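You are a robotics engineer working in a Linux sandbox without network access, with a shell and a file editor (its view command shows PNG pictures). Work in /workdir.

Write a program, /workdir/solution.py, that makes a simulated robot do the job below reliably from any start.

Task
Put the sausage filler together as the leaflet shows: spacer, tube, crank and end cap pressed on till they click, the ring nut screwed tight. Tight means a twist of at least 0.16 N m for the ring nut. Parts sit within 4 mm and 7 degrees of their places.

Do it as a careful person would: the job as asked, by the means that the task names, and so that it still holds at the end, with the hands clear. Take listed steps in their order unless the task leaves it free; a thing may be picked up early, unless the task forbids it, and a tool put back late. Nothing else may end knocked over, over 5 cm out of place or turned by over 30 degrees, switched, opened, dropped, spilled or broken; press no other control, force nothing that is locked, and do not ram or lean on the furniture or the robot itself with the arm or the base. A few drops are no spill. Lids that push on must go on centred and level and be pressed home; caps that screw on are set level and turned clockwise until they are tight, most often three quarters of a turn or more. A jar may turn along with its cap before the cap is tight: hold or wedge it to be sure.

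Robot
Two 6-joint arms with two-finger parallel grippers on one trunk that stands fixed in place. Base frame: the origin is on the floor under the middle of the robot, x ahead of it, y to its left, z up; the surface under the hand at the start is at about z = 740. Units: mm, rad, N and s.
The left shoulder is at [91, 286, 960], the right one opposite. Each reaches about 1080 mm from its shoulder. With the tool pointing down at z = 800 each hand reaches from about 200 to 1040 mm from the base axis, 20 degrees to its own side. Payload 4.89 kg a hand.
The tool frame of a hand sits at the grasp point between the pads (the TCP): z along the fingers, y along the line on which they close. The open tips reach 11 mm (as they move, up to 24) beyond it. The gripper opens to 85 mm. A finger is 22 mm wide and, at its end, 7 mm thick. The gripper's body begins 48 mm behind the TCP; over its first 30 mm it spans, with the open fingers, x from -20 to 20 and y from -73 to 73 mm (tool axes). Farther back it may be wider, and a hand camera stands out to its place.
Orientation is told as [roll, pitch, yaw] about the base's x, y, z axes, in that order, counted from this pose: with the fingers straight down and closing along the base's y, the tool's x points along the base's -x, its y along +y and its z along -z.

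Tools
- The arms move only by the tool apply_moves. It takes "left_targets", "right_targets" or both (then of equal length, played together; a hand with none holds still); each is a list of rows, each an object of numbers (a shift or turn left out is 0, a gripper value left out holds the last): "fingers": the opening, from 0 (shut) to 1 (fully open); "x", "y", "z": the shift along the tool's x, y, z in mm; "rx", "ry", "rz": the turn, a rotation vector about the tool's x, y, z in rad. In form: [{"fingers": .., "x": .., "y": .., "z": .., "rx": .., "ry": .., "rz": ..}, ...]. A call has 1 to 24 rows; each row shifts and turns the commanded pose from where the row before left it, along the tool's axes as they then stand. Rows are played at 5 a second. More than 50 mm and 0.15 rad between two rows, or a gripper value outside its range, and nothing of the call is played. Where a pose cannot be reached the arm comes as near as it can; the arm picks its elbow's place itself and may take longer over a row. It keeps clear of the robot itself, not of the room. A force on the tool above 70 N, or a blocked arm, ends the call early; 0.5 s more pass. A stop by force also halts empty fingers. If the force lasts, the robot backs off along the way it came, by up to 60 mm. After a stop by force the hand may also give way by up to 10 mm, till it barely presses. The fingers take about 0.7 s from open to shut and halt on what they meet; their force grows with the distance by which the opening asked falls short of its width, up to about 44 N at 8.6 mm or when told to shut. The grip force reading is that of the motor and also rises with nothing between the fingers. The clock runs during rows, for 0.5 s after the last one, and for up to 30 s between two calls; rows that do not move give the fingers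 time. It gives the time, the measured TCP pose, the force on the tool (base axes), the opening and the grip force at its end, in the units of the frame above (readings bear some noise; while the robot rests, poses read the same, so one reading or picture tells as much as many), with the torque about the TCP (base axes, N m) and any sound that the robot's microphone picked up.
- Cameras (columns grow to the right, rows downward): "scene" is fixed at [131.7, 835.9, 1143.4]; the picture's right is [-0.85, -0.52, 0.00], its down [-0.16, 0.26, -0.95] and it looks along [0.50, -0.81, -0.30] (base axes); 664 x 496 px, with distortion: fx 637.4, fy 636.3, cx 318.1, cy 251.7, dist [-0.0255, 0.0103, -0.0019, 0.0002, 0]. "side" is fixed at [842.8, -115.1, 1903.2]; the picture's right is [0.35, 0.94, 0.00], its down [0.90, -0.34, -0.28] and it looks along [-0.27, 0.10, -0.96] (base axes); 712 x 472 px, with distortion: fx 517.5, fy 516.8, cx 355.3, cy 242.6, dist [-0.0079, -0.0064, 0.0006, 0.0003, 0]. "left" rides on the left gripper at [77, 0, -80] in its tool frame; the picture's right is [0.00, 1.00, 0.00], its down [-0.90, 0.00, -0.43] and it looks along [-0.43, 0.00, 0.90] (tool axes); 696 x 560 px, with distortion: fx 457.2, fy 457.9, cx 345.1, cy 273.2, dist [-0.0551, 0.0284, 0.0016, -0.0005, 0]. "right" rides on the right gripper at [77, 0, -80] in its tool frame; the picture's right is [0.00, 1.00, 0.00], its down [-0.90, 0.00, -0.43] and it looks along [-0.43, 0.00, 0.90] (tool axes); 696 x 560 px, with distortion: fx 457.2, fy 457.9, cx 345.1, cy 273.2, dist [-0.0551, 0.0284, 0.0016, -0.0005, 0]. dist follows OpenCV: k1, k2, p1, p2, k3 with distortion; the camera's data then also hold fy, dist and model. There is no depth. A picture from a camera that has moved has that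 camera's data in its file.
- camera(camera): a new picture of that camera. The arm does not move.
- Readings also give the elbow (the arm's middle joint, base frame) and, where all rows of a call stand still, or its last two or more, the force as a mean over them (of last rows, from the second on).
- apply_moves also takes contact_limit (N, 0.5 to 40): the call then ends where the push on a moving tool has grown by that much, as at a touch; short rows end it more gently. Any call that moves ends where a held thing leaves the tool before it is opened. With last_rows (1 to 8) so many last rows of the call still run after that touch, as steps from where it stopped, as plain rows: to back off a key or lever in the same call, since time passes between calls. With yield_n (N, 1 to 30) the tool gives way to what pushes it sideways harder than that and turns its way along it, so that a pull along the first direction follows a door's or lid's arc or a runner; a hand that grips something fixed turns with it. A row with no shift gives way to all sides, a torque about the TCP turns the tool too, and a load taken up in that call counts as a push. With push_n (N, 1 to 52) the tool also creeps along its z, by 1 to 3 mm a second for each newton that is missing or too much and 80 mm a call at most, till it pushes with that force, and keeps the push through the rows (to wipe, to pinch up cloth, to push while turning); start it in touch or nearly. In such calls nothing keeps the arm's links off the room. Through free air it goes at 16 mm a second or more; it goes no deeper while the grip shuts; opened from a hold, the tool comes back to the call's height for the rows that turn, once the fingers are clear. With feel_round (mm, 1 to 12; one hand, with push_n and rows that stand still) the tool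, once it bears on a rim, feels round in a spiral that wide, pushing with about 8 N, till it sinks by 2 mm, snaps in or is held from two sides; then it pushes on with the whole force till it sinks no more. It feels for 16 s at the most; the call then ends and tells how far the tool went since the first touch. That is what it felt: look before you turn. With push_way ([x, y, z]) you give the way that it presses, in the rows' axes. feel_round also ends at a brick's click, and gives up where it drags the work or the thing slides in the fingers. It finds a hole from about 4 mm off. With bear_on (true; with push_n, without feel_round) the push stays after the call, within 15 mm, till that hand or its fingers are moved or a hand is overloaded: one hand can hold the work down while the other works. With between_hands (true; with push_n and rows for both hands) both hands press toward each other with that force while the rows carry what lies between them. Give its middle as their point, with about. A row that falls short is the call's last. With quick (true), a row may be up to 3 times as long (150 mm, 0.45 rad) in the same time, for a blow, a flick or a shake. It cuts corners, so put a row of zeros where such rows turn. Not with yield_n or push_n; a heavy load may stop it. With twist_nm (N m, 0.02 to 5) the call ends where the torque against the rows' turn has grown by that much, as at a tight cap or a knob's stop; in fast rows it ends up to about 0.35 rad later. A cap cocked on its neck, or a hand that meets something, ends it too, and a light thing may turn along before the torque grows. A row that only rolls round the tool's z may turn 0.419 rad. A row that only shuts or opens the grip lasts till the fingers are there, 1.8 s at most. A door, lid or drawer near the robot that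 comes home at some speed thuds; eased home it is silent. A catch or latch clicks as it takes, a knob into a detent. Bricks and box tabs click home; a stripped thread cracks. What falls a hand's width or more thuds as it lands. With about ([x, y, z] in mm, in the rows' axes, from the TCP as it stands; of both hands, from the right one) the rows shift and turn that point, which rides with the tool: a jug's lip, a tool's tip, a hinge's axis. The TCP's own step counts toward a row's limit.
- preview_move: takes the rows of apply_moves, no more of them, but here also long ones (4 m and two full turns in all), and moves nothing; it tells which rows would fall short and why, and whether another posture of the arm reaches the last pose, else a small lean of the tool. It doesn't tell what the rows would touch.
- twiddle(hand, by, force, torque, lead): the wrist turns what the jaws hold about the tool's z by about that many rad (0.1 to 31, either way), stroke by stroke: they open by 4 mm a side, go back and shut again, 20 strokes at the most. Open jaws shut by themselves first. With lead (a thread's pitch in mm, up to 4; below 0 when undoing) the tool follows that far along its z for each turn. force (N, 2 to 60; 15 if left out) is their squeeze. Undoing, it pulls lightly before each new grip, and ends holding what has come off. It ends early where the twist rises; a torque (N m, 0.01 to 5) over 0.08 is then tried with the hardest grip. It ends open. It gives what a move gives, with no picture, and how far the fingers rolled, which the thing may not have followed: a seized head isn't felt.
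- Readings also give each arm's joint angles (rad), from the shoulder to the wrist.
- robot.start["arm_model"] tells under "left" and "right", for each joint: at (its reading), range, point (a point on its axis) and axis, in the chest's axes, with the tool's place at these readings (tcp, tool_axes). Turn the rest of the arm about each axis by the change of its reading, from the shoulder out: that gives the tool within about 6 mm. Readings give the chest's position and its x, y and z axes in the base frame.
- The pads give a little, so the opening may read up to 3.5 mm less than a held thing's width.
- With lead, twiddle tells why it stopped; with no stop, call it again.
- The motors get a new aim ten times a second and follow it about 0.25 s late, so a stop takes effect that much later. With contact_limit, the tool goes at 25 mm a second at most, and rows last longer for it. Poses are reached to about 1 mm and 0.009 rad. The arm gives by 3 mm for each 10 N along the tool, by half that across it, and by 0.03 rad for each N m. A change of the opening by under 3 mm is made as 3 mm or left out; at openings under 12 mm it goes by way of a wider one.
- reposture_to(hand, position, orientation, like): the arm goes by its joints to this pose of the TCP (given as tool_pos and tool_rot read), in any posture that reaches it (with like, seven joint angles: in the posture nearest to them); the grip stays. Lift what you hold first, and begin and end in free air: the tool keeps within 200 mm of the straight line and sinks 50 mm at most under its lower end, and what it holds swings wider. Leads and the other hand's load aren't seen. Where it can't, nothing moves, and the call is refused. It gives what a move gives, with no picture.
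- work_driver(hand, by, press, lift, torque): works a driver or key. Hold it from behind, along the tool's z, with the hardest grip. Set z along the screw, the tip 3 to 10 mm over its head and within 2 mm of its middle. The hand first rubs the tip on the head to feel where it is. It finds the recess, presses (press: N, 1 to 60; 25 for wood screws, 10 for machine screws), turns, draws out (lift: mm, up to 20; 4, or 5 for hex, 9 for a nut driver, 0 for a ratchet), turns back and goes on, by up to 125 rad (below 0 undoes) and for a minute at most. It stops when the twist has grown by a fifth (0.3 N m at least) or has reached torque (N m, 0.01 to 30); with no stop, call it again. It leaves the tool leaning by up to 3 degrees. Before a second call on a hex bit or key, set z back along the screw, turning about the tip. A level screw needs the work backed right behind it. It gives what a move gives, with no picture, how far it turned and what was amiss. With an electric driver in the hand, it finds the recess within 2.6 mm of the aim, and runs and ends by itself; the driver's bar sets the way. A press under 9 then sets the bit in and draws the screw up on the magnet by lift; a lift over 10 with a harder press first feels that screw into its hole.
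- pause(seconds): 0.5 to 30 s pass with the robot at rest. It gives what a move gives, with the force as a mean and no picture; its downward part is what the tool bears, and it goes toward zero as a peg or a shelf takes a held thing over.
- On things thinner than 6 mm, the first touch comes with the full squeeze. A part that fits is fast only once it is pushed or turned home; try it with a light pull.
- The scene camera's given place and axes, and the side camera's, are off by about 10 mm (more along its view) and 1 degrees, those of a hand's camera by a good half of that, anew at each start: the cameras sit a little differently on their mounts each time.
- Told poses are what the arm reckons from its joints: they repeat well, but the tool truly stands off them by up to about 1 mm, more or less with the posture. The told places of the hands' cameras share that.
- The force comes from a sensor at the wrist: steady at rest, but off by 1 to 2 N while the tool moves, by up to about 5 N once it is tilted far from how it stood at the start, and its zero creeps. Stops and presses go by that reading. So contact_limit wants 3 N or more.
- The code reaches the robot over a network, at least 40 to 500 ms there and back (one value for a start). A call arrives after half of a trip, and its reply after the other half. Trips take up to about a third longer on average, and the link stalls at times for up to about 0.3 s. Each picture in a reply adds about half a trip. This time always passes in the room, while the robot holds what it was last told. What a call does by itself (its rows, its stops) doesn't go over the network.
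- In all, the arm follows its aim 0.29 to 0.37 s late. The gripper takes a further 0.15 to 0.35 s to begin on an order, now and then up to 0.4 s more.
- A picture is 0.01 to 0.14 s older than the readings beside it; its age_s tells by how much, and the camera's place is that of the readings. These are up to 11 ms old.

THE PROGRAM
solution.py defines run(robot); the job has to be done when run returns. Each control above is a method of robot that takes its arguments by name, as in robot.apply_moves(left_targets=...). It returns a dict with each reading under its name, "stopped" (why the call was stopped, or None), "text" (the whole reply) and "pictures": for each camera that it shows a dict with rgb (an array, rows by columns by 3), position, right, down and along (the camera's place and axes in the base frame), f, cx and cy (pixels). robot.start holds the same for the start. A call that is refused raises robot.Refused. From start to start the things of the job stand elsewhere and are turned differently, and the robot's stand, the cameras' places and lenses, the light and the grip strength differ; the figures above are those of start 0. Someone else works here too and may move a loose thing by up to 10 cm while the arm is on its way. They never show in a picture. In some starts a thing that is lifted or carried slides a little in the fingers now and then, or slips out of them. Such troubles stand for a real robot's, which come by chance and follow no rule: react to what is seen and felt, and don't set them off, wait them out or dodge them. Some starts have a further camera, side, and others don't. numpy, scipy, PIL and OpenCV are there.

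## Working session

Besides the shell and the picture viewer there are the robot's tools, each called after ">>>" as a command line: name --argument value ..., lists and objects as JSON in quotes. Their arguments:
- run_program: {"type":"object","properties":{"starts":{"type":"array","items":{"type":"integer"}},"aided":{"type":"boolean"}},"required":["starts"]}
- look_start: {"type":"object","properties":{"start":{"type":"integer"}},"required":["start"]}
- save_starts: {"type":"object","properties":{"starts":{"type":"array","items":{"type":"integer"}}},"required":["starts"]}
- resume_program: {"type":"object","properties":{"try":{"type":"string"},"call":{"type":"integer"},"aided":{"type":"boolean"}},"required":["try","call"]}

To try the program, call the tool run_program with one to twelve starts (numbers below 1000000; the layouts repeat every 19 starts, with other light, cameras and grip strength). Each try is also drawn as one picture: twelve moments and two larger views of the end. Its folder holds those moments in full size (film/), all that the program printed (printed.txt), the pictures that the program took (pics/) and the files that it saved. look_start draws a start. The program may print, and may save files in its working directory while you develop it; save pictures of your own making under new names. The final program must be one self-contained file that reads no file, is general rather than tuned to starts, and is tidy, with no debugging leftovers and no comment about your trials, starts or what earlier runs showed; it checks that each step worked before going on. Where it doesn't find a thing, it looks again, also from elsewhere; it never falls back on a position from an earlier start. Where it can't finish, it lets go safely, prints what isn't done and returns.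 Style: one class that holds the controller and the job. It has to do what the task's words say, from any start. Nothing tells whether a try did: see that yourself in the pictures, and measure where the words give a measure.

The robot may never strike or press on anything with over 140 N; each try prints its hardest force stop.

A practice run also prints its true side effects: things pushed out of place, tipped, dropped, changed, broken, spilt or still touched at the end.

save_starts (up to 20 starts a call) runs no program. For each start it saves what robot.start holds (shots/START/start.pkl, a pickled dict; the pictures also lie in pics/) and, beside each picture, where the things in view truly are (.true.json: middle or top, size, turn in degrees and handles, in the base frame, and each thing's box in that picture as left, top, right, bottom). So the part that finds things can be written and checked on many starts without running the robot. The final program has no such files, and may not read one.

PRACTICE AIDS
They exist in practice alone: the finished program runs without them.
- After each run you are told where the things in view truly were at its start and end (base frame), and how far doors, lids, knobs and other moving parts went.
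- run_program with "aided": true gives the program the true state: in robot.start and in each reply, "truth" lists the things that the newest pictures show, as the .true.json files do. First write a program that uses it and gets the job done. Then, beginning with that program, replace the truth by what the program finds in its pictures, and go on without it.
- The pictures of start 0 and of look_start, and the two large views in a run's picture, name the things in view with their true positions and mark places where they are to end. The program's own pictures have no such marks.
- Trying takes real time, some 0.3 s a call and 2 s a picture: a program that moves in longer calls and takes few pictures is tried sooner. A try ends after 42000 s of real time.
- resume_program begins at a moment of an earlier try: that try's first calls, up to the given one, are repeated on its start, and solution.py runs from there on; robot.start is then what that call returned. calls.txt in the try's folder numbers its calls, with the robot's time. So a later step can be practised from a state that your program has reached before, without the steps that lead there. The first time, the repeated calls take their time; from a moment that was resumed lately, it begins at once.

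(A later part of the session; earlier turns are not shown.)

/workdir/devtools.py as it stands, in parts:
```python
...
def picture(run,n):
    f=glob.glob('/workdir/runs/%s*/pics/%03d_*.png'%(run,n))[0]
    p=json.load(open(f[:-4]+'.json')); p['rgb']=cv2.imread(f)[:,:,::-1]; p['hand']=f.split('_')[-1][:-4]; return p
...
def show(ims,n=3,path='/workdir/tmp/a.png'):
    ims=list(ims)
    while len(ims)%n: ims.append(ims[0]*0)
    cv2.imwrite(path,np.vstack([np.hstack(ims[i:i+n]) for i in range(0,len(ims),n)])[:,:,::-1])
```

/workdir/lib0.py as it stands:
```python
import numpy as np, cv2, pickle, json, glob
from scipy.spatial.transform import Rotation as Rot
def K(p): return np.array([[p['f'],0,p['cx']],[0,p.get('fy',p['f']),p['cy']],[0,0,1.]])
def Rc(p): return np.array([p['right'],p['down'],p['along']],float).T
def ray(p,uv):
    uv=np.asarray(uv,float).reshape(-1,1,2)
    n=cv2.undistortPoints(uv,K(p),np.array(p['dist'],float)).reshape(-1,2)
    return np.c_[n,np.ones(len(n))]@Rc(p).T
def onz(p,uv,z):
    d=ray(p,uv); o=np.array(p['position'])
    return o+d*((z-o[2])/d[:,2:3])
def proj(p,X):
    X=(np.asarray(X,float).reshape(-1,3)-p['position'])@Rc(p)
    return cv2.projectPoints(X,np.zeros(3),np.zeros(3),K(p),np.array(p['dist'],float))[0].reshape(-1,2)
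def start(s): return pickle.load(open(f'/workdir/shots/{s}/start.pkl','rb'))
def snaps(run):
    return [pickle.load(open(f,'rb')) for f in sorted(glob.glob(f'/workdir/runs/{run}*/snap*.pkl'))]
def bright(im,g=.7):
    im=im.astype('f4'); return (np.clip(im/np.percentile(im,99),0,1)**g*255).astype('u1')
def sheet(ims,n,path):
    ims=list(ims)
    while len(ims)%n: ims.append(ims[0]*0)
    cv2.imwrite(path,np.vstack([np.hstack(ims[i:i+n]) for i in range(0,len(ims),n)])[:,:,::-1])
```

```bash
cd /workdir; cat src/d_job.py
```

```text
# ---------------------------------------------------------------- the job

OTHER = {"left": "right", "right": "left"}
STILL = [np.zeros(6)] * 3


class Trouble(Exception):
    """Something went wrong that may be mended by looking and trying again."""


class FillerJob:
    def __init__(self, robot):
        self.robot = robot
        self.reply = robot.start
        self.mounts = dict.fromkeys(SIDES, SAME)    # where each hand camera is, seen from where it is told to be
        self.zero = dict.fromkeys(SIDES, np.zeros(3))
        self.fixtures = {"table": (shape([block((0, 1600), (-1000, 1000), (-60, 0))]), shift(z=TABLE))}
        self.places = {}                            # the pose of each part that is not in a hand
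        self.loads = {}                             # what each hand carries
        self.fitted = []
        self.clicked = False
        self.lenses = {hand: make_view(robot.start["pictures"][hand], SAME, []) for hand in SIDES}
        self.aims = {hand: self.lenses[hand].told @ inv(CAMERA) for hand in SIDES}
        self.bias = {hand: self.aims[hand][:3, 3] - robot.start[hand + "_tool_pos"] for hand in SIDES}

    # ------------------------------------------------------------ moving

    def tool(self, hand):
        axes = Rotation.from_euler("xyz", self.reply[hand + "_tool_rot"]).as_matrix()
        return pose(self.reply[hand + "_tool_pos"] + self.bias[hand], axes) @ DOWN

    def width(self, hand):
        return self.reply[hand + "_gripper_width"]

    def force(self, hand):
        """The force on a hand since it was last zeroed."""
        return np.array(self.reply.get(hand + "_mean force") or self.reply[hand + "_wrist_force"]) - self.zero[hand]

    def zero_force(self, hand):
        self.zero[hand] = self.zero[hand] + self.force(hand)

    def play(self, steps, opening=None, **options):
        """Plays a list of steps for each hand, and keeps track of where the hands are told to be."""
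        rows = {hand + "_targets": [dict(zip(("x", "y", "z", "rx", "ry", "rz"), map(float, step)))
                                    for step in steps[hand]] for hand in steps}
        for hand in steps if opening is not None else ():
            rows[hand + "_targets"][0]["fingers"] = min(opening / 85, 1.0)
        self.reply = self.robot.apply_moves(**rows, **options)
        self.clicked |= any(sound in str(self.reply.get("heard")) for sound in ("snap", "click"))
        for hand in steps:
            for step in steps[hand]:
                self.aims[hand] = self.aims[hand] @ twist(step)
            miss = untwist(inv(self.aims[hand]) @ self.tool(hand))
            lost = self.reply["stopped"] or "push_n" in options or length(miss[:3]) > 2 or length(miss[3:]) > 0.02
            self.aims[hand] = self.aims[hand] @ twist(miss * (1.0 if lost else 0.3))
        return self.reply["stopped"]

    def fingers(self, hand, opening):
        self.play({hand: STILL[:1]}, opening)

    def move(self, hand, waypoints, opening=None, stride=45.0, swing=0.14, then=(), **options):
        """Goes through the waypoints in straight lines. Tells whether a limit among the options ended the move."""
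        poses = [self.aims[hand], *along_path(self.aims[hand], waypoints, stride, swing)]
        steps = [untwist(inv(a) @ b) for a, b in zip(poses, poses[1:])] + list(then)
        for first in range(0, len(steps), 24):
            stopped = self.play({hand: steps[first:first + 24]}, None if first else opening, **options)
            if stopped and not options:
                raise Trouble(f"the {hand} arm was stopped ({stopped})")
            if stopped:
                return True
        return False

    def settle(self, hand, goal):
        """Goes gently to a pose, and takes the force there as zero."""
        self.move(hand, [goal], stride=15, then=STILL)
        self.zero_force(hand)

    def bear(self, pushes):
        """Shifts the hands' aims by as much as their arms give, so that each pushes with the force asked of it."""
        steps = {}
        for hand, push in pushes.items():
            lacking = (push + self.force(hand)) @ self.tool(hand)[:3, :3]
            steps[hand] = [np.r_[GIVE * lacking / 3, 0, 0, 0]] * 3 + STILL
        self.play(steps)
        self.aims.update({hand: self.tool(hand) for hand in pushes})

    def relax(self, *hands):
        for _ in range(4):
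            if max(length(self.force(hand)) for hand in hands) < 3:
                break
            self.bear(dict.fromkeys(hands, np.zeros(3)))

    # ------------------------------------------------------------ keeping clear

    def things(self, skip=()):
        return [*(item for name, item in self.fixtures.items() if name not in skip),
                *((PARTS[name], T) for name, T in self.places.items() if name not in skip)]

    def balls(self, hand, poses, opening, load=None):
        """Balls that fill the hand, its load and its wrist at each pose, and the arm's margins there."""
        own = hand_balls(opening)
        if load:
            cloud = moved(load.pose, PARTS[load.name].cloud[::3])
            own = np.vstack([own, np.c_[cloud, np.ones(len(cloud))]])
        margins, wrist = posture(hand, poses)
        return np.concatenate([[np.c_[moved(T, own[:, :3]), own[:, 3]] for T in poses], wrist], 1), margins

    def strain(self, hand, poses, opening, skip=(), load=None, room=1.5, slack=0.0):
        """For each tool pose, how cramped it is for the arm and the hand; infinite where it can't be taken."""
        balls, margins = self.balls(hand, poses, opening, load)
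        flat = balls.reshape(-1, 4)
        gaps = np.full(len(flat), 70.0)
        other = OTHER[hand]
        for ball in self.balls(other, [self.tool(other)], self.width(other))[0][0]:
            if ball[3] > 5:
                gaps = np.minimum(gaps, length(flat[:, :3] - ball[:3]) - ball[3] - flat[:, 3] - 3)
        for thing, T in self.things(skip):
            local = moved(inv(T), flat[:, :3])
            near = length(local - thing.middle) - flat[:, 3] < thing.radius + 70
            for solid in thing.bulk:
                gaps[near] = np.minimum(gaps[near], distance_to(solid, local[near]) - flat[near, 3])
        gaps = gaps.reshape(len(poses), -1)
        cost = np.exp(-margins).sum(1) + 0.3 * np.exp(-gaps / (room + 0.2 * balls[..., 3])).sum(1)
        return np.where((margins.min(1) > -0.2 * slack) & (gaps.min(1) > -slack), cost, np.inf)

    def route(self, hand, goal, opening):
        """The waypoints of the least cramped way to a pose, or None."""
        start, routes = self.tool(hand), []
        for top in np.arange(min(start[2, 3], goal[2, 3]), 1130, 40):
            up, over = (shift(z=max(top - T[2, 3], 0)) @ T for T in (start, goal))
            middle = (up[:3, 3] + over[:3, 3]) / 2
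            for via in ([], [shift(*middle) @ DOWN], [shift(min(middle[0], 580), *middle[1:]) @ DOWN]):
                waypoints = [up, *via, over, goal]
                poses = along_path(start, waypoints, 25, 0.2)
                cost = self.strain(hand, poses, opening, load=self.loads.get(hand), room=5, slack=1.5)
                routes.append((np.sum(cost + 0.3), waypoints))
        cost, waypoints = min(routes, key=lambda route: route[0])
        return waypoints if cost < np.inf else None

    def travel(self, hand, goal, opening=None):
        waypoints = self.route(hand, goal, max(self.width(hand), opening or 0))
        if waypoints is None:
            raise Trouble(f"the {hand} hand has no free way")
        self.move(hand, waypoints, opening)

    def park(self, hand):
        self.travel(hand, shift(500, 400 * SIDES[hand], 1020) @ DOWN)

    # ------------------------------------------------------------ looking

    def look(self, hand):
        picture = self.robot.camera(camera=hand)["pictures"][hand]
        screens = [(hand_shape(self.width(side)), self.tool(side)) for side in SIDES]
        return make_view(picture, self.mounts[hand], screens)

    def look_from(self, hand, point, bearing, dip, distance):
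        """Looks at a point along a bearing and so many degrees downward; None if the hand can't get there."""
        eye = shift(*point) @ turn(EZ, bearing) @ turn(EY, dip) @ frame(EX, EZ) @ shift(z=-distance)
        goal = eye @ inv(CAMERA)
        waypoints = self.strain(hand, [goal], 85)[0] < 5 and self.route(hand, goal, 85)
        if not waypoints:
            return None
        self.move(hand, waypoints, 85)
        return self.look(hand)

    def peek(self, hand, like, thing, T, point, aside=False):
        """Takes a close picture of a point of a thing, with the tool turned like the given pose or well aside of it."""
        swings = [(axis, degrees) for axis in (EX, EY, EX + EY, EX - EY) for degrees in (-50, -35, 35, 50)]
        load, opening = self.loads.get(hand), self.width(hand) if hand in self.loads else 85
        around = moved(T, thing.cloud)
        around = around[np.argsort(length(around - point))[:150:3]]
        screens = [item for item in self.things(["table"]) if item[1] is not T]
        goals, costs = [], []
        for (axis, degrees), distance in itertools.product(swings if aside else [(EX, 0)], (180, 220, 270)):
            eye = pose(point, (like @ CAMERA)[:3, :3]) @ turn(axis, degrees) @ shift(z=-distance)
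            goals.append(eye @ inv(CAMERA))
            blockers = [(PARTS[load.name], goals[-1] @ load.pose)] if load else []
            seen = in_sight(changed(self.lenses[hand], eye=eye), around, screens + blockers).mean()
            costs.append(3 * (1 - seen) + distance / 200 - abs(degrees) / 40 + 2 * max(eye[2, 2] + 0.5, 0))
        costs = costs + self.strain(hand, goals, opening, load=load, room=6)
        for i in np.argsort(costs)[:3]:
            waypoints = costs[i] < np.inf and self.route(hand, goals[i], opening)
            if waypoints:
                self.move(hand, waypoints, None if load else 85)
                return [self.look(hand)]
        return []

    def refit(self, name, views, spread):
        """Fits a resting part to the views. Tells what share of its edges was seen."""
        part, guess = PARTS[name], self.places[name]
        found = fit(part, guess, views, shift(*moved(guess, part.middle)), spread, self.things([name, "table"]))
        if found.share > 0.3:
            self.places[name] = found.pose
        return found.share

    def calibrate(self, hand):
        """Finds how the hand's camera sits on its mount, from the stand as it is seen from several sides."""
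        stand, seen = PARTS["stand"], []
        for bearing, dip, distance in ((0, 60, 270), (60, 50, 260), (100, 70, 240), (0, 85, 230), (-60, 50, 260),
                                       (-100, 70, 240), (25, 42, 300), (-25, 72, 330)):
            guess = self.places["stand"]
            view = len(seen) < 6 and self.look_from(hand, moved(guess, (0, 0, 50)), bearing, dip, distance)
            if not view:
                continue
            found = fit(stand, guess, [view], guess @ shift(z=50), (8, 8, 8, 1.5, 1.5, 2.5))
            if found.share > 0.35:
                points = edges(stand, found.pose, view)[0]
                seen.append((view, points, project(view, moved(found.swollen, points))))
        if len(seen) < 3:
            raise Trouble(f"the {hand} camera can't make out the stand")
        level = shift(*guess[:2, 3], TABLE) @ turn(EZ, heading(guess[:, 0]))

        def misses(x):
            rows = [(to_pixels(view, moved(inv(view.told @ twist(x[:6])) @ level @ twist(x[6:]), points))
                     - pixels).ravel() * 2 / np.sqrt(len(points)) for view, points, pixels in seen]
            return np.concatenate([*rows, x / (6, 6, 6, 0.015, 0.015, 0.015, 30, 30, 0.7, 0.002, 0.002, 0.2)])

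        x = least_squares(misses, np.zeros(12), x_scale="jac").x
        self.mounts[hand], self.places["stand"] = twist(x[:6]), level @ twist(x[6:])

    def survey(self, hand):
        views = []
        for x, y in ((520, 420), (770, 420), (650, 300), (770, 170), (520, 170)):
            self.travel(hand, shift(x, y * SIDES[hand], 1090) @ DOWN, 85)
            views.append(self.look(hand))
        return views

    def sight_filler(self, views, base):
        """Fits the stand, or the barrel with what is fast on it, and moves all fitted parts along with it."""
        names = [name for name in self.fitted if name == base or base == "barrel" and PARTS[name].clicks]
        before = self.places[base]
        thing = joined([(PARTS[name], inv(before) @ self.places[name]) for name in names])
        screens = self.things([*names, "table"])
        found = fit(thing, before, views, before, (3, 3, 1, 0.5, 0.5, 2), screens)
        if found.share < 0.3:
            raise Trouble(f"the {base} is not where it was")
        for name in self.fitted:
            self.places[name] = found.pose @ inv(before) @ self.places[name]

    def sight_load(self, hand, views):
        """Finds how the part sits in the fingers. From then on it hides from the views what is behind it."""
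        load, tool = self.loads[hand], views[-1].told @ inv(CAMERA)
        part = PARTS[load.name]
        pivot = pose(moved(tool @ load.pose, load.grip.point), tool[:3, :3])
        found = fit(part, tool @ load.pose, views[-1:], pivot, (1, 0.7, 1, 0.7, 3, 0.7))
        if found.share < 0.3:
            raise Trouble(f"the {load.name} has shifted in the fingers")
        load.pose = inv(tool) @ found.pose
        for view in views:
            view.screens.append((part, view.told @ inv(CAMERA) @ load.pose))

    # ------------------------------------------------------------ taking and leaving

    def grip_strains(self, hand, T, grips, skip=()):
        costs = np.zeros(len(grips))
        for opening in {g.opening for g in grips}:
            some = [i for i, g in enumerate(grips) if g.opening == opening]
            for back in (0, 20, 70):
                costs[some] += self.strain(hand, [T @ grips[i].tool @ shift(z=-back) for i in some], opening, skip)
        return costs

    def take(self, hand, name, chosen):
        """Looks at a part from two sides on the way to it, grips it and lifts it."""
        part, T = PARTS[name], self.places[name]
        views = self.peek(hand, T @ chosen.tool, part, T, moved(T, part.middle), aside=True)
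        if views and self.refit(name, views, (4, 4, 1.5, 3, 3, 4)) < 0.3:
            raise Trouble(f"the {name} is not where it was")
        self.travel(hand, self.places[name] @ chosen.tool @ shift(z=-50))
        if self.refit(name, [*views, self.look(hand)], (2.5, 2.5, 2, 4, 4, 4)) < 0.3:
            raise Trouble(f"the {name} is not where it was")
        goal = self.places[name] @ chosen.tool
        self.move(hand, [goal @ shift(z=-40)], chosen.opening, then=STILL)
        if self.move(hand, [goal], stride=4.5, contact_limit=7):
            raise Trouble(f"the fingers met something on their way to the {name}")
        self.fingers(hand, 0)
        if abs(self.width(hand) - chosen.width) > 4.5:
            raise Trouble(f"the fingers did not close on the {name}")
        self.loads[hand] = Data(name=name, grip=chosen, pose=inv(chosen.tool))
        del self.places[name]
        self.move(hand, [shift(z=12 if name == "stand" else 45) @ goal], stride=12)

    def release(self, hand):
        load = self.loads.pop(hand)
        self.places[load.name] = self.tool(hand) @ load.pose
        self.fingers(hand, load.grip.opening)
        self.move(hand, [self.tool(hand) @ shift(z=-45)], stride=20)

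    def lower(self, hand, T):
        """Sets the load down at a pose on the table or a tray."""
        goal = T @ inv(self.loads[hand].pose)
        self.settle(hand, shift(z=6) @ goal)
        self.move(hand, [shift(z=-4) @ goal], stride=1.5, contact_limit=4)
        self.release(hand)

    def touch(self, hand, name, T, depth):
        """Pushes on the face of a part at pose T with the fingertips, till it stands firm. Tells how far it went."""
        pads = PARTS[name].shoves
        way = T[:3, :3] @ pads[0].way

        def tool_at(pad, far):
            return shift(*(far * way)) @ T @ pad.tool

        costs = sum(self.strain(hand, [tool_at(pad, far) for pad in pads], pads[0].width, [name], slack=2)
                    for far in (-12, depth))
        pad = pads[np.argmin(costs)]
        self.fingers(hand, pad.width)
        self.travel(hand, tool_at(pad, -15))
        self.settle(hand, tool_at(pad, -6))
        self.move(hand, [tool_at(pad, depth + 4)], stride=2, contact_limit=6)
        return (self.tool(hand) - tool_at(pad, 0))[:3, 3] @ way

    def back_off(self, hand, way, far=25):
        self.move(hand, [shift(*(-far * way)) @ self.tool(hand)], stride=15)

    # ------------------------------------------------------------ the steps

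    def seat(self, name):
        if name in ("barrel", "lock pin"):
            return self.places["stand"] @ ON_STAND @ PARTS[name].seat
        return self.places["barrel"] @ PARTS[name].seat

    def set_stand(self):
        """Turns the stand to face the robot, and brings it where both arms can work at it."""
        trays = np.array([self.fixtures[name][1][:3, 3] for name in ("green tray", "orange tray")])
        y = np.clip(0, trays[1, 1] + 250, trays[0, 1] - 250)
        goal = shift(trays[:, 0].mean() - 85, y, TABLE) @ turn(EZ, -90)
        now, grips = self.places["stand"], PARTS["stand"].grips
        costs = {hand: self.grip_strains(hand, now, grips) + self.grip_strains(hand, goal, grips, ["stand"])
                 for hand in SIDES}
        hand = min(SIDES, key=lambda side: costs[side].min())
        self.park(OTHER[hand])
        self.take(hand, "stand", grips[np.argmin(costs[hand])])
        self.travel(hand, shift(z=12) @ goal @ inv(self.loads[hand].pose))
        self.lower(hand, goal)
        self.fitted.append("stand")

    def fetch(self, name):
        part = PARTS[name]
        costs = self.grip_strains(part.hand, self.places[name], part.grips)
        if part.period:
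            costs += self.grip_strains(part.hand, self.seat(name), part.grips, [name])
        if costs.min() == np.inf:
            raise Trouble(f"there is no way to take the {name}")
        self.take(part.hand, name, part.grips[np.argmin(costs)])

    def gap(self, name):
        """How far the held part is from its seat."""
        hand = PARTS[name].hand
        return (inv(self.seat(name)) @ self.tool(hand) @ self.loads[hand].pose)[2, 3]

    def offer(self, name):
        """Brings the held part in line with its seat, a little short of it. Gives the tool's pose for each gap."""
        part = PARTS[name]
        hand, load = part.hand, self.loads[part.hand]

        def tool_at(gap, roll):
            return self.seat(name) @ turn(EZ, roll) @ shift(z=gap) @ inv(load.pose)

        rolls = (0,) if part.period else range(0, 360, 10)
        costs = sum(self.strain(hand, [tool_at(gap, roll) for roll in rolls], load.grip.width, slack=2)
                    for gap in (part.stop + 3, part.entry + 30))
        roll = rolls[np.argmin(costs)]
        base = "stand" if name in ("barrel", "lock pin") else "barrel"
        mouth = moved(self.seat(name), (0, 0, min(part.entry, 25) if name != "auger" else part.entry))
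        views = [view for aside in (True, False)
                 for view in self.peek(hand, tool_at(0, roll), PARTS[base], self.places[base], mouth, aside)]
        self.sight_load(hand, views)
        self.sight_filler(views, base)
        self.travel(hand, tool_at(part.entry + 20, roll))
        self.settle(hand, tool_at(part.entry + 5, roll))

    def slide(self, name):
        """Slides the held part on, as far as the fingers can bring it with a light push."""
        part, way = PARTS[name], -self.seat(name)[:3, 2]
        hand, goal = part.hand, part.stop or -4
        self.move(hand, [shift(*((self.gap(name) - goal) * way)) @ self.aims[hand]], stride=2, contact_limit=6)
        print("  slid to", self.gap(name))

    def shove(self, name):
        """Pushes a part that is some way in as far as it goes easily. Tells the gap that is left."""
        seat = self.seat(name)
        gap = (inv(seat) @ self.places[name])[2, 3]
        gap -= self.touch(PARTS[name].hand, name, seat @ shift(z=gap), gap)
        self.places[name] = seat @ shift(z=gap)
        return gap

    def squeeze(self, name):
        """Presses a part on harder and harder till it clicks, while the other hand backs the filler."""
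        hand, way = PARTS[name].hand, -self.seat(name)[:3, 2]
        backing = "barrel" if hand == "left" else "ring nut"
        self.touch(OTHER[hand], backing, self.places[backing], 0)
        for push in (14, 22, 30, 37, 44, 50, 55, 58, 58):
            if self.clicked:
                break
            self.bear({hand: push * way, OTHER[hand]: -0.85 * push * way})
        self.relax(*SIDES)
        self.back_off(OTHER[hand], -way)

    def screw(self):
        """Turns the nut clockwise, stroke by stroke, till it stands a twist of half a newton metre."""
        hand, seat = "left", self.seat("ring nut")
        load, gap = self.loads[hand], self.gap("ring nut")
        lean = inv(load.pose)[:3, 2]
        top = heading(seat[2, :2]) - heading(-lean)

        def tool_at(roll, deeper=0.0):
            return seat @ turn(EZ, top + roll) @ shift(z=gap - deeper) @ inv(load.pose)

        def rolled():
            return (heading((inv(seat) @ self.tool(hand) @ load.pose)[:, 0]) - top + 180) % 360 - 180

        def resistance():
            lever = (self.tool(hand) - seat)[:3, 3] / 1000
            return (self.reply["left_torque"] + np.cross(lever, self.reply["left_mean force"])) @ seat[:3, 2]

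        stiff, idle = False, 0.0
        for _ in range(16):
            first = rolled()
            for roll in first - np.arange(2, 28, 2) if stiff else ():
                self.move(hand, [tool_at(roll)], then=STILL)
                print("  twist", roll, resistance() - idle)
                if resistance() - idle > 0.5:
                    self.move(hand, [tool_at(roll + 6)], then=STILL)
                    return
            for last in (20, -20, -60):
                stiff = last < rolled() and self.move(hand, [tool_at(roll, 1 + PITCH * (first - roll) / 360)
                                                             for roll in np.arange(rolled() - 4, last - 2, -4)], twist_nm=0.5)
                if stiff:
                    break
            gap = max(gap - PITCH * (first - rolled()) / 360, 0)
            print("  stroke", first, rolled(), stiff, gap, self.gap("ring nut"), self.force(hand))
            self.fingers(hand, load.grip.opening)
            self.move(hand, [tool_at(roll) for roll in np.linspace(rolled(), 60, 17)], then=STILL)
            idle = resistance()
            self.fingers(hand, 0)
        raise Trouble("the ring nut does not get tight")
```

```bash
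cd /workdir; cat devjob.py devtools.py fits.py build.sh; ls runs
```

```text
"""Dev harness round job.py: logging, truth, debug overlays, state for resume."""
import sys, os, pickle, time, glob
sys.path.insert(0,'/workdir')
import job
from job import *
from lib0 import bright
np.set_printoptions(precision=2,suppress=True,linewidth=170)
NAMES={'filler stand':'stand','filler barrel':'barrel','feed auger':'auger','feed hopper':'hopper','meat pusher':'pusher','star spacer':'spacer','sausage tube':'tube','hand crank':'crank'}
class Wrap:
    def __init__(s,r):
        s.r=r; s.start=r.start; s.Refused=r.Refused; s.n=0; s.truth={}; s.note(r.start); s.loud=False; s.npic=0
    def note(s,r):
        for t in r.get('truth') or []: s.truth[NAMES.get(t['name'],t['name'])]=t
    def __getattr__(s,k):
        def f(**a):
            r=getattr(s.r,k)(**a); s.n+=1; s.note(r)
            if k=='camera': s.npic+=1
            extra={q:v for q,v in r.items() if not q.startswith(('left','right','chest')) and q not in('t','text','pictures','truth','stopped','taken') and not q.startswith('stopped')}
            odd=[l for l in r['text'].split('\n') if not l.startswith(('left','right','chest','t:','stopped in row'))]
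            if odd and k!='camera': extra['TEXT']=odd
            if k!='camera' and (s.loud or r['stopped'] or extra):
                for h in SIDES:
                    if h+'_targets' in a or a.get('hand')==h:
                        print('  #%d t%.1f'%(s.n,r['t']),h[0],len(a.get(h+'_targets',())),{q:v for q,v in a.items() if 'targets' not in q and q!='push_way'} or '',r[h+'_tool_pos'],'F',r.get(h+'_mean force',r[h+'_wrist_force']),'T',r[h+'_torque'],'w',r[h+'_gripper_width'],(r['stopped'] or '').split('; the commanded')[0].replace('the force on the tool changed by as much as was asked','CONTACT'),extra or '')
            return r
        return f
def overlay(v,items,size=420,pad=14):
    uv=[project(v,moved(T,edges(s,T,v,scr,1.5)[0])) for s,T,scr in items]; a=np.vstack(uv)
    if not len(a): return cv2.resize(bright(v.image)[::-1,::-1],(size,size))
    c=(a.max(0)+a.min(0))/2; r=(a.max(0)-a.min(0)).max()/2+pad
    k=size/2/r; A=np.array([[-k,0,size/2+k*c[0]],[0,-k,size/2+k*c[1]]])
    im=cv2.warpAffine(bright(v.image),A,(size,size),flags=cv2.INTER_CUBIC)
    for p in uv[0]@A[:,:2].T+A[:,2]: cv2.circle(im,tuple(np.round(p*16).astype(int)),10,(0,255,255),-1,cv2.LINE_AA,4)
    return im
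_fit=job.fit; NF=[0]
def name_of(thing): return next((n for n,p in PARTS.items() if p is thing),'filler')
def logged_fit(thing,guess,views,pivot,spread,screens=(),**k):
    t0=time.time(); f=_fit(thing,guess,views,pivot,spread,screens,**k); T,share=f.pose,f.share; n=name_of(thing)
    d=untwist(inv(pivot)@T@inv(guess)@pivot); NF[0]+=1
    print('  fit%03d'%NF[0],n,'share %.2f'%share,'d',d[:3],np.degrees(d[3:]),'mid',moved(T,thing.middle),'swell %.3f'%(np.linalg.norm(f.swollen[:3,0])-1),'%.1fs'%(time.time()-t0))
    if os.path.basename(os.getcwd())!='workdir':
        im=overlay(views[-1],[(thing,T,screens)])
        if len(views)>1: im[-150:,:150]=overlay(views[0],[(thing,T,screens)],150)
        cv2.putText(im,'%d %s %.2f'%(NF[0],n,share),(4,16),0,.55,(255,255,0),2)
        cv2.imwrite('fit%03d.jpg'%NF[0],im[:,:,::-1])
    return f
job.fit=logged_fit
def true_pose(n,t):
    c=np.array(t['centre'],float); yaw=t['yaw']
    if n=='barrel': return shift(c[0],c[1],t['foot_top_z'][1]-69.5)@turn(EZ,yaw)
    if n=='auger': return shift(*c)@turn(EZ,yaw-90)@LYING@shift(z=-64)
    if n=='lock pin': return shift(*c)@turn(EZ,yaw+90)@LYING@shift(z=-33)
    T=shift(c[0],c[1],t['foot_top_z'][0])@turn(EZ,yaw)
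    return T@shift(-36) if n=='crank' else T
KEYS=('mounts','zero','fixtures','places','loads','fitted','bias','aims')
class Dev(FillerJob):
    def __init__(s,robot):
        w=Wrap(robot)
        if not {'left','right'}<=set(w.start.get('pictures') or {}):
            w.start={**pickle.load(open('/workdir/shots/0/start.pkl','rb')),**{k:v for k,v in w.start.items() if k!='pictures'}}
        super().__init__(w)
    def save(s,tag):
        d={k:getattr(s,k) for k in KEYS}; d['n']=s.robot.n; d['truth']=s.robot.truth
        pickle.dump(d,open('state_%s.pkl'%tag.replace(' ','_'),'wb')); print('== saved',tag,'call',s.robot.n,'t',s.reply['t'])
    def load(s,run,tag):
        d=pickle.load(open(glob.glob('/workdir/runs/%s*/state_%s.pkl'%(run,tag.replace(' ','_')))[0],'rb'))
        for k in KEYS: setattr(s,k,d[k])
        s.robot.n=d['n']; s.robot.truth=d['truth']
        s.reply=s.robot.pause(seconds=.5)
    def stub_trays(s):
        t=s.robot.truth
        for n in('green tray','orange tray'): s.fixtures[n]=(TRAY,shift(*t[n]['centre'][:2],TABLE)@turn(EZ,t[n]['yaw']))
        far=max(t[n]['centre'][0] for n in('green tray','orange tray'))+205
        s.fixtures['leaflet']=(shape([block((0,200),(-600,600),(0,330))]),shift(far,0,TABLE)@turn(EY,30))
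    def stub_parts(s):
        for n in PARTS:
            if n!='stand': s.places[n]=true_pose(n,s.robot.truth[n])
        for n in RESTS_ON: s.fixtures[n+' rest']=(RESTS_ON[n],s.places[n])
    def tell(s,*names):
        for n in names: t=s.robot.truth[n]; print('  truth',n,t['centre'],'yaw',t['yaw'],'tilt',t['tilt'],t['foot_top_z'])
    def begin(j):
        j.fixtures['unknown']=(shape([block((300,1200),(-800,800),(0,135))]),shift(z=TABLE))
        for h in SIDES: j.park(h)
        j.look('left'); j.look('right'); j.robot.camera(camera='side')
        j.stub_trays(); j.places['stand']=true_pose('stand',j.robot.truth['stand'])@shift(4,-5)
        for h in ('right','left'):
            j.calibrate(h); x=untwist(j.mounts[h]); print(h,x[:3],np.degrees(x[3:]),j.places['stand'][:3,3],heading(j.places['stand'][:,0])); j.tell('stand')
            j.park(h)
        del j.fixtures['unknown']; j.stub_parts()
from devjob import *
import json
def picture(run,n):
    f=glob.glob('/workdir/runs/%s*/pics/%03d_*.png'%(run,n))[0]
    p=json.load(open(f[:-4]+'.json')); p['rgb']=cv2.imread(f)[:,:,::-1]; p['hand']=f.split('_')[-1][:-4]; return p
def state(run,tag): return pickle.load(open(glob.glob('/workdir/runs/%s*/state_%s.pkl'%(run,tag))[0],'rb'))
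def show(ims,n=3,path='/workdir/tmp/a.png'):
    ims=list(ims)
    while len(ims)%n: ims.append(ims[0]*0)
    cv2.imwrite(path,np.vstack([np.hstack(ims[i:i+n]) for i in range(0,len(ims),n)])[:,:,::-1])
import sys,glob,cv2,numpy as np
run=glob.glob('/workdir/runs/%s*'%sys.argv[1])[0]
fs=sorted(glob.glob(run+'/fit*.jpg'))
if len(sys.argv)>2:
    sel=[]
    for a in sys.argv[2:]:
        if '-' in a: p,q=a.split('-'); sel+=list(range(int(p),int(q)+1))
        else: sel.append(int(a))
    fs=[f for f in fs if int(f[-7:-4]) in sel]
ims=[cv2.imread(f) for f in fs]; n=min(len(ims),4 if len(ims)<=12 else 5)
while len(ims)%n: ims.append(ims[0]*0)
cv2.imwrite('/workdir/tmp/a.png',np.vstack([np.hstack(ims[i:i+n]) for i in range(0,len(ims),n)]))
#!/bin/sh
cd /workdir && cat src/a_geometry.py src/b_pictures.py src/c_models.py src/d_job.py > job.py
002_start0
003_start8
004_start8
005_start8
006_start8
007_start8
008_start8
009_start8
010_start8
011_start8
012_start8
013_start8
014_start8
015_start8
016_start8
017_start8
018_start8
019_start8
020_start8
021_start8
022_start8
023_start8
```

```bash
cd /workdir; cat runs/022_start8/printed.txt | tail -50; echo ------; cat runs/023_start8/printed.txt; ls runs/023_start8 runs/023_start8/pics runs/022_start8/pics runs/023_start8/film
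```

```text
  stroke 10.191468877166272 -61.909108105518754 False 3.755164291774759 3.6443608202733166 [-1.65  3.18  0.32]
  stroke 60.047682324493906 -59.187913437685694 False 2.9271393212040673 3.4498570186099258 [-4.65  6.18  3.02]
  stroke 59.81464739917851 -59.91380968372573 False 2.095691702572788 1.7285424077253921 [-5.25  3.58  4.22]
  stroke 59.85291751665477 -60.14595985360867 False 1.2623661652792917 1.2541414581866412 [-2.95  2.48  5.32]
  stroke 59.84903401372662 -59.62199320725759 False 0.4327062540224569 0.951824006657791 [-3.75  6.18  4.12]
  stroke 59.620322311994926 -59.71466212330823 False 0 -0.36139501284209885 [-5.55  2.78  6.42]
  #240 t527.7 l 10 {'twist_nm': 0.5} [618.1, 23.9, 873.1] F [4.0, -2.1, -7.9] T [0.06, -0.33, 0.21] w 58.9 stopped in row 6 (left hand): the torque grew by the amount asked 
  stroke 59.77146686830997 6.120621908751218 True 0 -1.0427237679905126 [ 3.65 -0.92 -4.98]
  twist 58.24796500107078 0.28134710573359945
  twist 56.24796500107078 0.6715035182901984
  truth ring nut [617.0, 14.0, 868.0] yaw 1.0 tilt 90 [831.0, 905.0]
  truth barrel [618.0, -33.0, 875.0] yaw -107.0 tilt 90 [811.0, 938.0]
== saved ring nut call 250 t 551.4
  fit001 thrust collar share 0.84 d [ 0.34 -0.51 -0.37] [-0.65  0.08  0.02] mid [ 572.34 -363.51  749.13] swell -0.002 0.1s
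  fit002 thrust collar share 0.84 d [ 0.17  0.15 -0.3 ] [-0.12 -0.44  0.03] mid [ 572.51 -363.36  748.83] swell -0.002 0.1s
  fit003 thrust collar share 0.70 d [ 0.09 -0.33  0.01] [-0.09 -0.46 -0.08] mid [ 637.56 -139.26  912.46] swell 0.001 0.1s
  fit004 filler share 0.71 d [ 1.68  1.71 -0.82] [0.06 0.44 1.63] mid [618.1    4.92 874.17] swell 0.001 0.2s
== saved offered thrust collar call 264 t 579.2
  #265 t584.9 r 23 {'contact_limit': 6} [624.2, -102.6, 877.1] F [-1.3, -2.3, -0.5] T [0.06, -0.1, -0.13] w 25.3 stopped in row 23 (right hand): CONTACT 
  slid to -0.4349842140415525
  truth thrust collar [619.0, -82.0, 866.0] yaw 1.0 tilt 90 [848.0, 884.0]
  truth auger [619.0, -45.0, 867.0] yaw 2.0 tilt 90 [850.0, 884.0]
  truth barrel [618.0, -33.0, 875.0] yaw 92.0 tilt 90 [811.0, 938.0]
== saved thrust collar call 268 t 589.0
  fit005 crank share 0.76 d [ 0.63  0.03 -0.48] [-0.83 -0.55  0.82] mid [ 683.63 -358.97  773.52] swell -0.001 0.1s
  fit006 crank share 0.73 d [ 0.08  0.08 -0.14] [-0.01 -0.58  0.01] mid [ 683.71 -358.89  773.38] swell 0.001 0.2s
  fit007 crank share 0.37 d [ 1.98 -0.41  0.73] [-0.02  1.06 -0.  ] mid [ 635.41 -176.58  876.83] swell 0.000 0.1s
  fit008 filler share 0.65 d [-0.99 -0.12 -0.02] [0.02 0.2  0.24] mid [617.79   5.88 874.29] swell 0.001 0.3s
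== saved offered crank call 282 t 617.2
  #283 t621.7 r 17 {'contact_limit': 6} [623.6, -113.3, 878.2] F [-1.1, -3.0, -0.8] T [0.17, -0.12, -0.17] w 22.1 stopped in row 17 (right hand): CONTACT 
  slid to -0.26917194633079333
  truth crank [625.0, -118.0, 832.0] yaw -2.0 tilt 90 [783.0, 882.0]
  truth auger [619.0, -45.0, 867.0] yaw -46.0 tilt 90 [850.0, 885.0]
  truth barrel [618.0, -33.0, 875.0] yaw 92.0 tilt 90 [811.0, 938.0]
== saved slid crank call 284 t 621.7
------
  truth crank [624.0, -118.0, 830.0] yaw 14.0 tilt 92 [780.0, 880.0]
  truth auger [619.0, -45.0, 867.0] yaw 177.0 tilt 90 [850.0, 884.0]
  truth barrel [618.0, -33.0, 875.0] yaw -87.0 tilt 90 [811.0, 938.0]
  #292 t634.5 r 6 {'contact_limit': 6} [625.5, -125.8, 875.6] F [-0.7, -2.9, -0.4] T [0.04, -0.04, -0.05] w 13.1 stopped in row 6 (right hand): CONTACT 
gap -0.1923647247007093
  #293 t636.2 l 1  [501.0, 400.5, 1021.1] F [-0.18, -0.27, 0.09] T [0.06, 0.01, -0.03] w 37.1  
  #294 t640.3 l 14  [618.0, 68.3, 876.5] F [0.3, -1.9, -1.9] T [-0.02, -0.1, -0.07] w 37.1  
  #295 t642.0 l 4  [618.8, 59.3, 876.7] F [0.06, -1.32, -2.28] T [-0.16, -0.1, -0.05] w 37.1  
  #296 t644.1 l 5 {'contact_limit': 6} [619.0, 51.9, 876.5] F [1.1, 0.6, -2.1] T [-0.12, 0.0, -0.19] w 37.1 stopped in row 5 (left hand): CONTACT 
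  #297 t646.2 l 6  [619.0, 51.9, 876.5] F [1.06, 5.45, -0.19] T [-0.1, -0.01, -0.18] w 37.1  
  #297 t646.2 r 6  [625.7, -125.9, 876.0] F [-0.73, -8.83, 2.2] T [0.14, -0.03, -0.05] w 13.1  
  #298 t648.4 l 6  [619.3, 51.6, 876.5] F [-1.12, 13.98, 0.14] T [-0.05, 0.01, -0.31] w 37.6  
  #298 t648.4 r 6  [625.5, -125.6, 876.0] F [-0.56, -17.06, 2.12] T [0.04, -0.03, 0.02] w 13.1  
  #299 t650.5 l 6  [619.2, 51.7, 876.5] F [-0.36, 19.57, -0.09] T [-0.03, 0.01, -0.31] w 37.6  
  #299 t650.5 r 6  [625.7, -125.3, 876.0] F [-0.09, -24.67, 3.9] T [0.03, -0.04, 0.04] w 13.1  
  #300 t653.3 l 6  [619.3, 51.9, 876.5] F [-1.67, 26.93, 1.83] T [-0.05, 0.02, -0.38] w 35.2  
  #300 t653.3 r 6  [625.5, -125.1, 876.0] F [0.09, -30.64, 3.61] T [0.01, -0.04, 0.05] w 13.1  
  #301 t655.5 l 6  [619.2, 52.0, 876.6] F [-1.8, 31.83, -0.51] T [0.0, 0.02, -0.42] w 35.2  
  #301 t655.5 r 6  [625.6, -125.1, 876.1] F [0.46, -38.25, 3.3] T [-0.09, -0.04, 0.11] w 13.6  
  #302 t657.6 l 6  [619.3, 52.0, 876.5] F [-1.71, 38.29, 1.49] T [0.01, 0.02, -0.49] w 35.2  
  #302 t657.6 r 6  [625.4, -124.9, 876.3] F [0.78, -46.5, 2.73] T [-0.16, -0.02, 0.15] w 13.6  
  #303 t659.7 l 6  [619.3, 52.0, 876.5] F [-2.5, 41.32, 1.44] T [0.0, 0.02, -0.51] w 35.2  
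  #303 t659.7 r 6  [625.5, -124.8, 876.5] F [0.75, -49.59, 2.56] T [-0.22, -0.05, 0.15] w 13.6  
  #304 t662.0 l 6  [619.4, 52.0, 876.5] F [-2.54, 44.27, -0.86] T [0.09, -0.03, -0.57] w 35.5  
  #304 t662.0 r 6  [625.2, -124.4, 876.8] F [1.6, -54.75, 1.78] T [-0.31, -0.08, 0.13] w 13.6  
  #305 t664.1 l 6  [619.1, 51.9, 876.5] F [-1.82, 47.2, -1.26] T [0.18, -0.04, -0.54] w 35.5  
  #305 t664.1 r 6  [625.5, -124.3, 877.0] F [1.48, -57.69, 1.99] T [-0.32, -0.08, 0.15] w 13.6  
  #306 t666.3 l 6  [618.4, 52.2, 877.3] F [0.44, 17.45, -7.57] T [0.13, -0.19, -0.12] w 34.4  
  #306 t666.3 r 6  [625.9, -124.9, 877.9] F [1.02, -23.76, -2.28] T [-0.13, -0.04, -0.01] w 13.6  
  #307 t668.4 l 6  [618.2, 52.8, 877.9] F [0.78, 6.55, -6.17] T [-0.01, -0.11, -0.1] w 33.9  
  #307 t668.4 r 6  [625.9, -125.0, 878.4] F [0.04, -12.34, -1.68] T [0.0, -0.04, -0.05] w 13.1  
  #308 t670.5 l 6  [618.6, 53.0, 878.2] F [0.29, 2.42, -4.14] T [-0.06, -0.09, -0.12] w 33.9  
  #308 t670.5 r 6  [625.6, -125.5, 878.7] F [-0.22, -6.59, -1.57] T [0.01, -0.06, -0.1] w 13.1  
  #309 t672.6 l 6  [618.6, 52.9, 878.4] F [0.39, -0.66, -2.26] T [-0.11, -0.1, -0.07] w 33.9  
  #309 t672.6 r 6  [625.5, -125.8, 878.8] F [-0.54, -4.36, -0.29] T [0.05, -0.03, -0.08] w 13.1  
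  #310 t673.8 l 2  [617.1, 77.4, 878.5] F [0.0, -1.9, -1.9] T [-0.04, -0.12, -0.07] w 37.1 stopped in row 2 (left hand): the held thing left the tool 
Traceback (most recent call last):
  File "solution.py", line 8, in run
    print('gap',j.shove(n)); j.robot.loud=True; j.squeeze(n); j.robot.loud=False; j.back_off('right',-j.seat(n)[:3,2]); j.places[n]=j.seat(n); j.fitted.append(n)
                                                ~~~~~~~~~^^^
  File "/workdir/job.py", line 942, in squeeze
    self.back_off(OTHER[hand], -way)
    ~~~~~~~~~~~~~^^^^^^^^^^^^^^^^^^^
  File "/workdir/job.py", line 858, in back_off
    self.move(hand, [shift(*(-far * way)) @ self.tool(hand)], stride=15)
    ~~~~~~~~~^^^^^^^^^^^^^^^^^^^^^^^^^^^^^^^^^^^^^^^^^^^^^^^^^^^^^^^^^^^
  File "/workdir/job.py", line 613, in move
    raise Trouble(f"the {hand} arm was stopped ({stopped})")
job.Trouble: the left arm was stopped (stopped in row 2 (left hand): the held thing left the tool; the commanded pose is now the measured one)
runs/022_start8/pics:
246_left.json
246_left.png
297_left.json
297_left.png
301_right.json
301_right.png
303_right.json
303_right.png
309_right.json
309_right.png
311_right.json
311_right.png
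318_right.json
318_right.png
320_right.json
320_right.png
322_right.json
322_right.png
328_right.json
328_right.png
330_right.json
330_right.png
335_right.json
335_right.png

runs/023_start8:
calls.txt
film
film.png
pics
printed.txt
solution.py

runs/023_start8/film:
00_417s.png
01_439s.png
02_467s.png
03_467s.png
04_493s.png
05_521s.png
06_551s.png
07_585s.png
08_617s.png
09_617s.png
10_651s.png
11_674s.png

runs/023_start8/pics:
336_right.json
336_right.png
340_right.json
340_right.png
```

View /workdir/tmp/leaf.png

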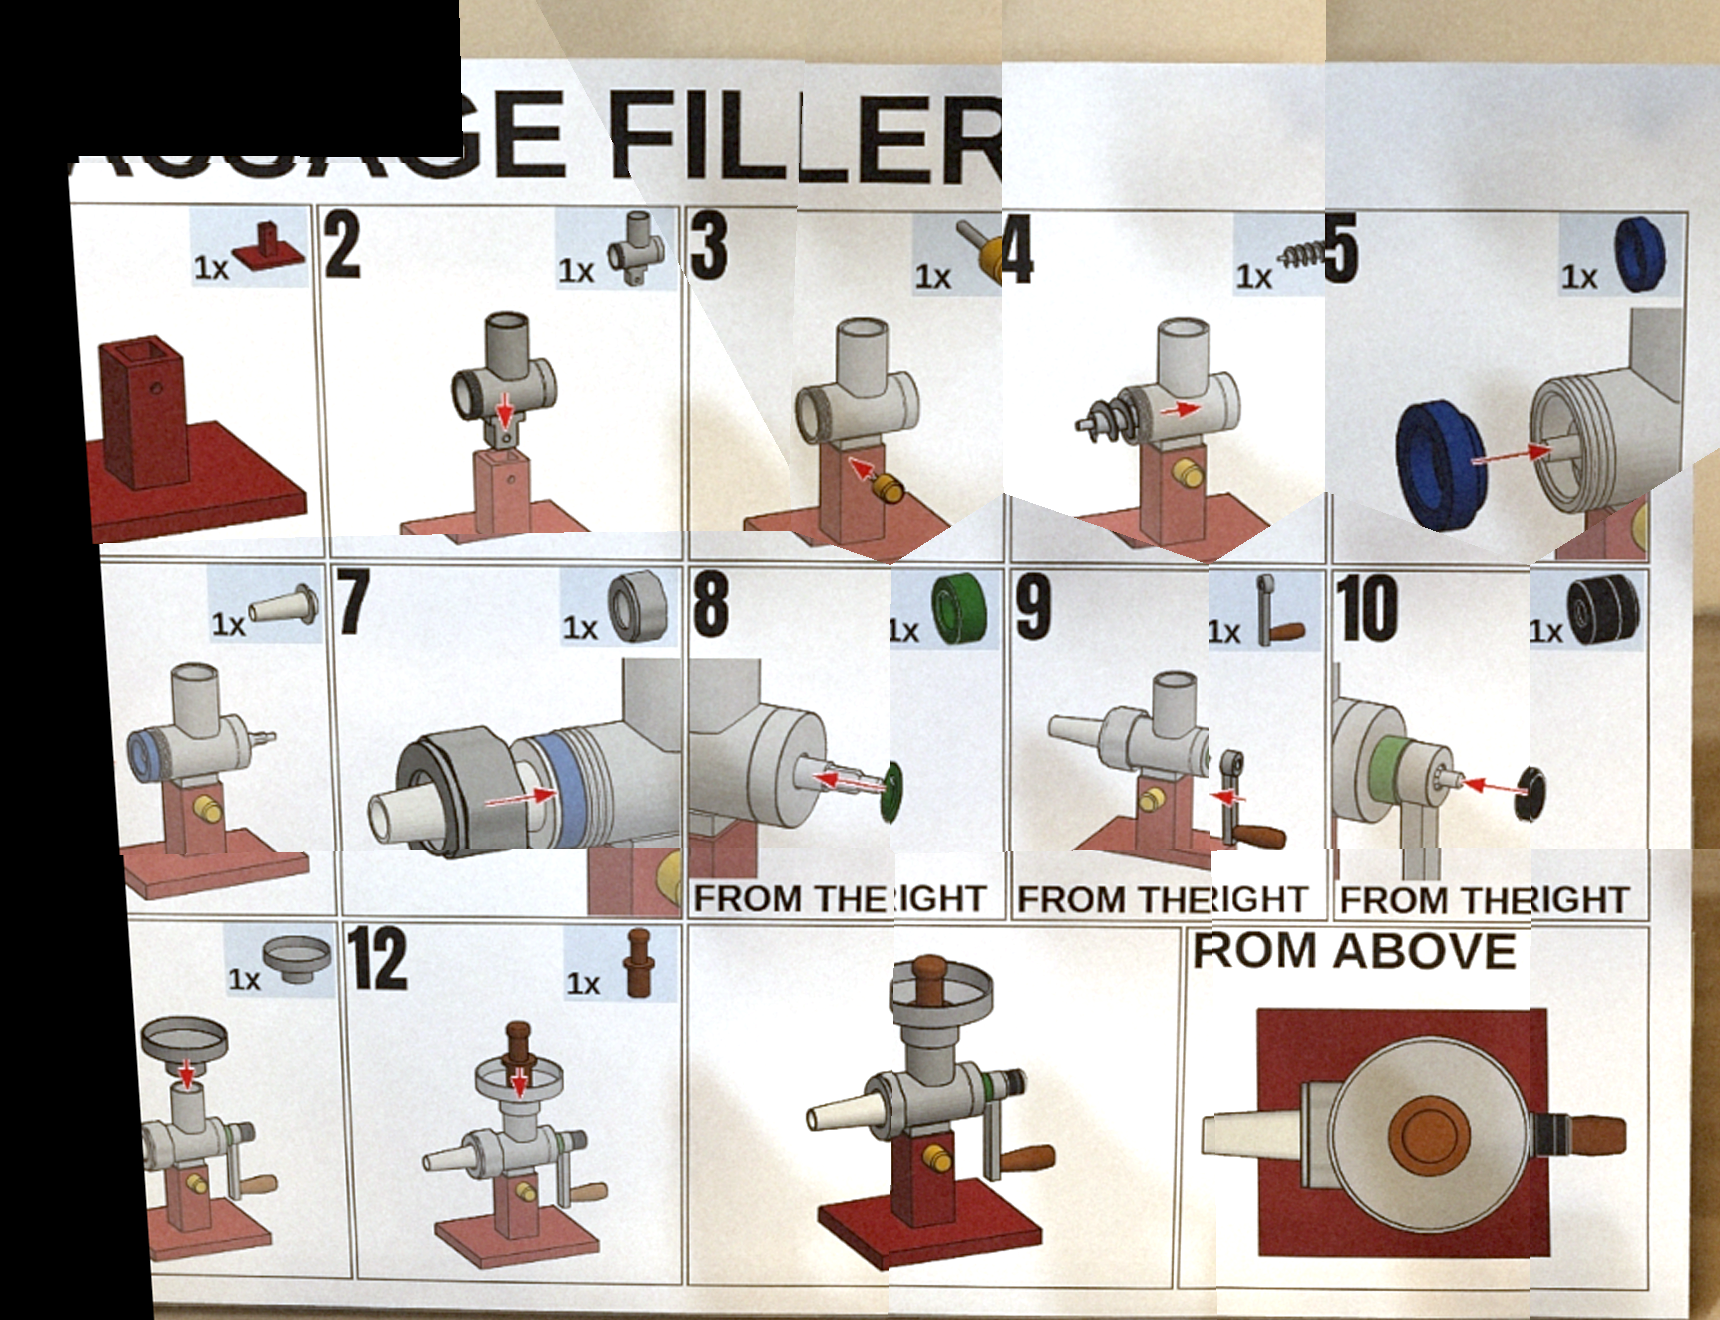

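```bash
cd /workdir; cat > tmp/v.py <<'E'
from devtools import *
ims=[]
for run,n in (('022',318),('022',328),('022',330),('022',335),('023',336),('023',340)):
    p=picture(run,n); im=bright(p['rgb'].astype(np.float32))[::-1,::-1].copy(); cv2.putText(im,'%s %d'%(run,n),(4,20),0,.7,(255,255,0),2); ims.append(im)
show(ims,3)
E
PYTHONPATH=. python tmp/v.py
```

```text
Traceback (most recent call last):
  File "/workdir/tmp/v.py", line 1, in <module>
    from devtools import *
  File "/workdir/devtools.py", line 1, in <module>
    from devjob import *
  File "/workdir/devjob.py", line 4, in <module>
    import job
  File "/workdir/job.py", line 9, in <module>
    import cv2
ModuleNotFoundError: No module named 'cv2'
```

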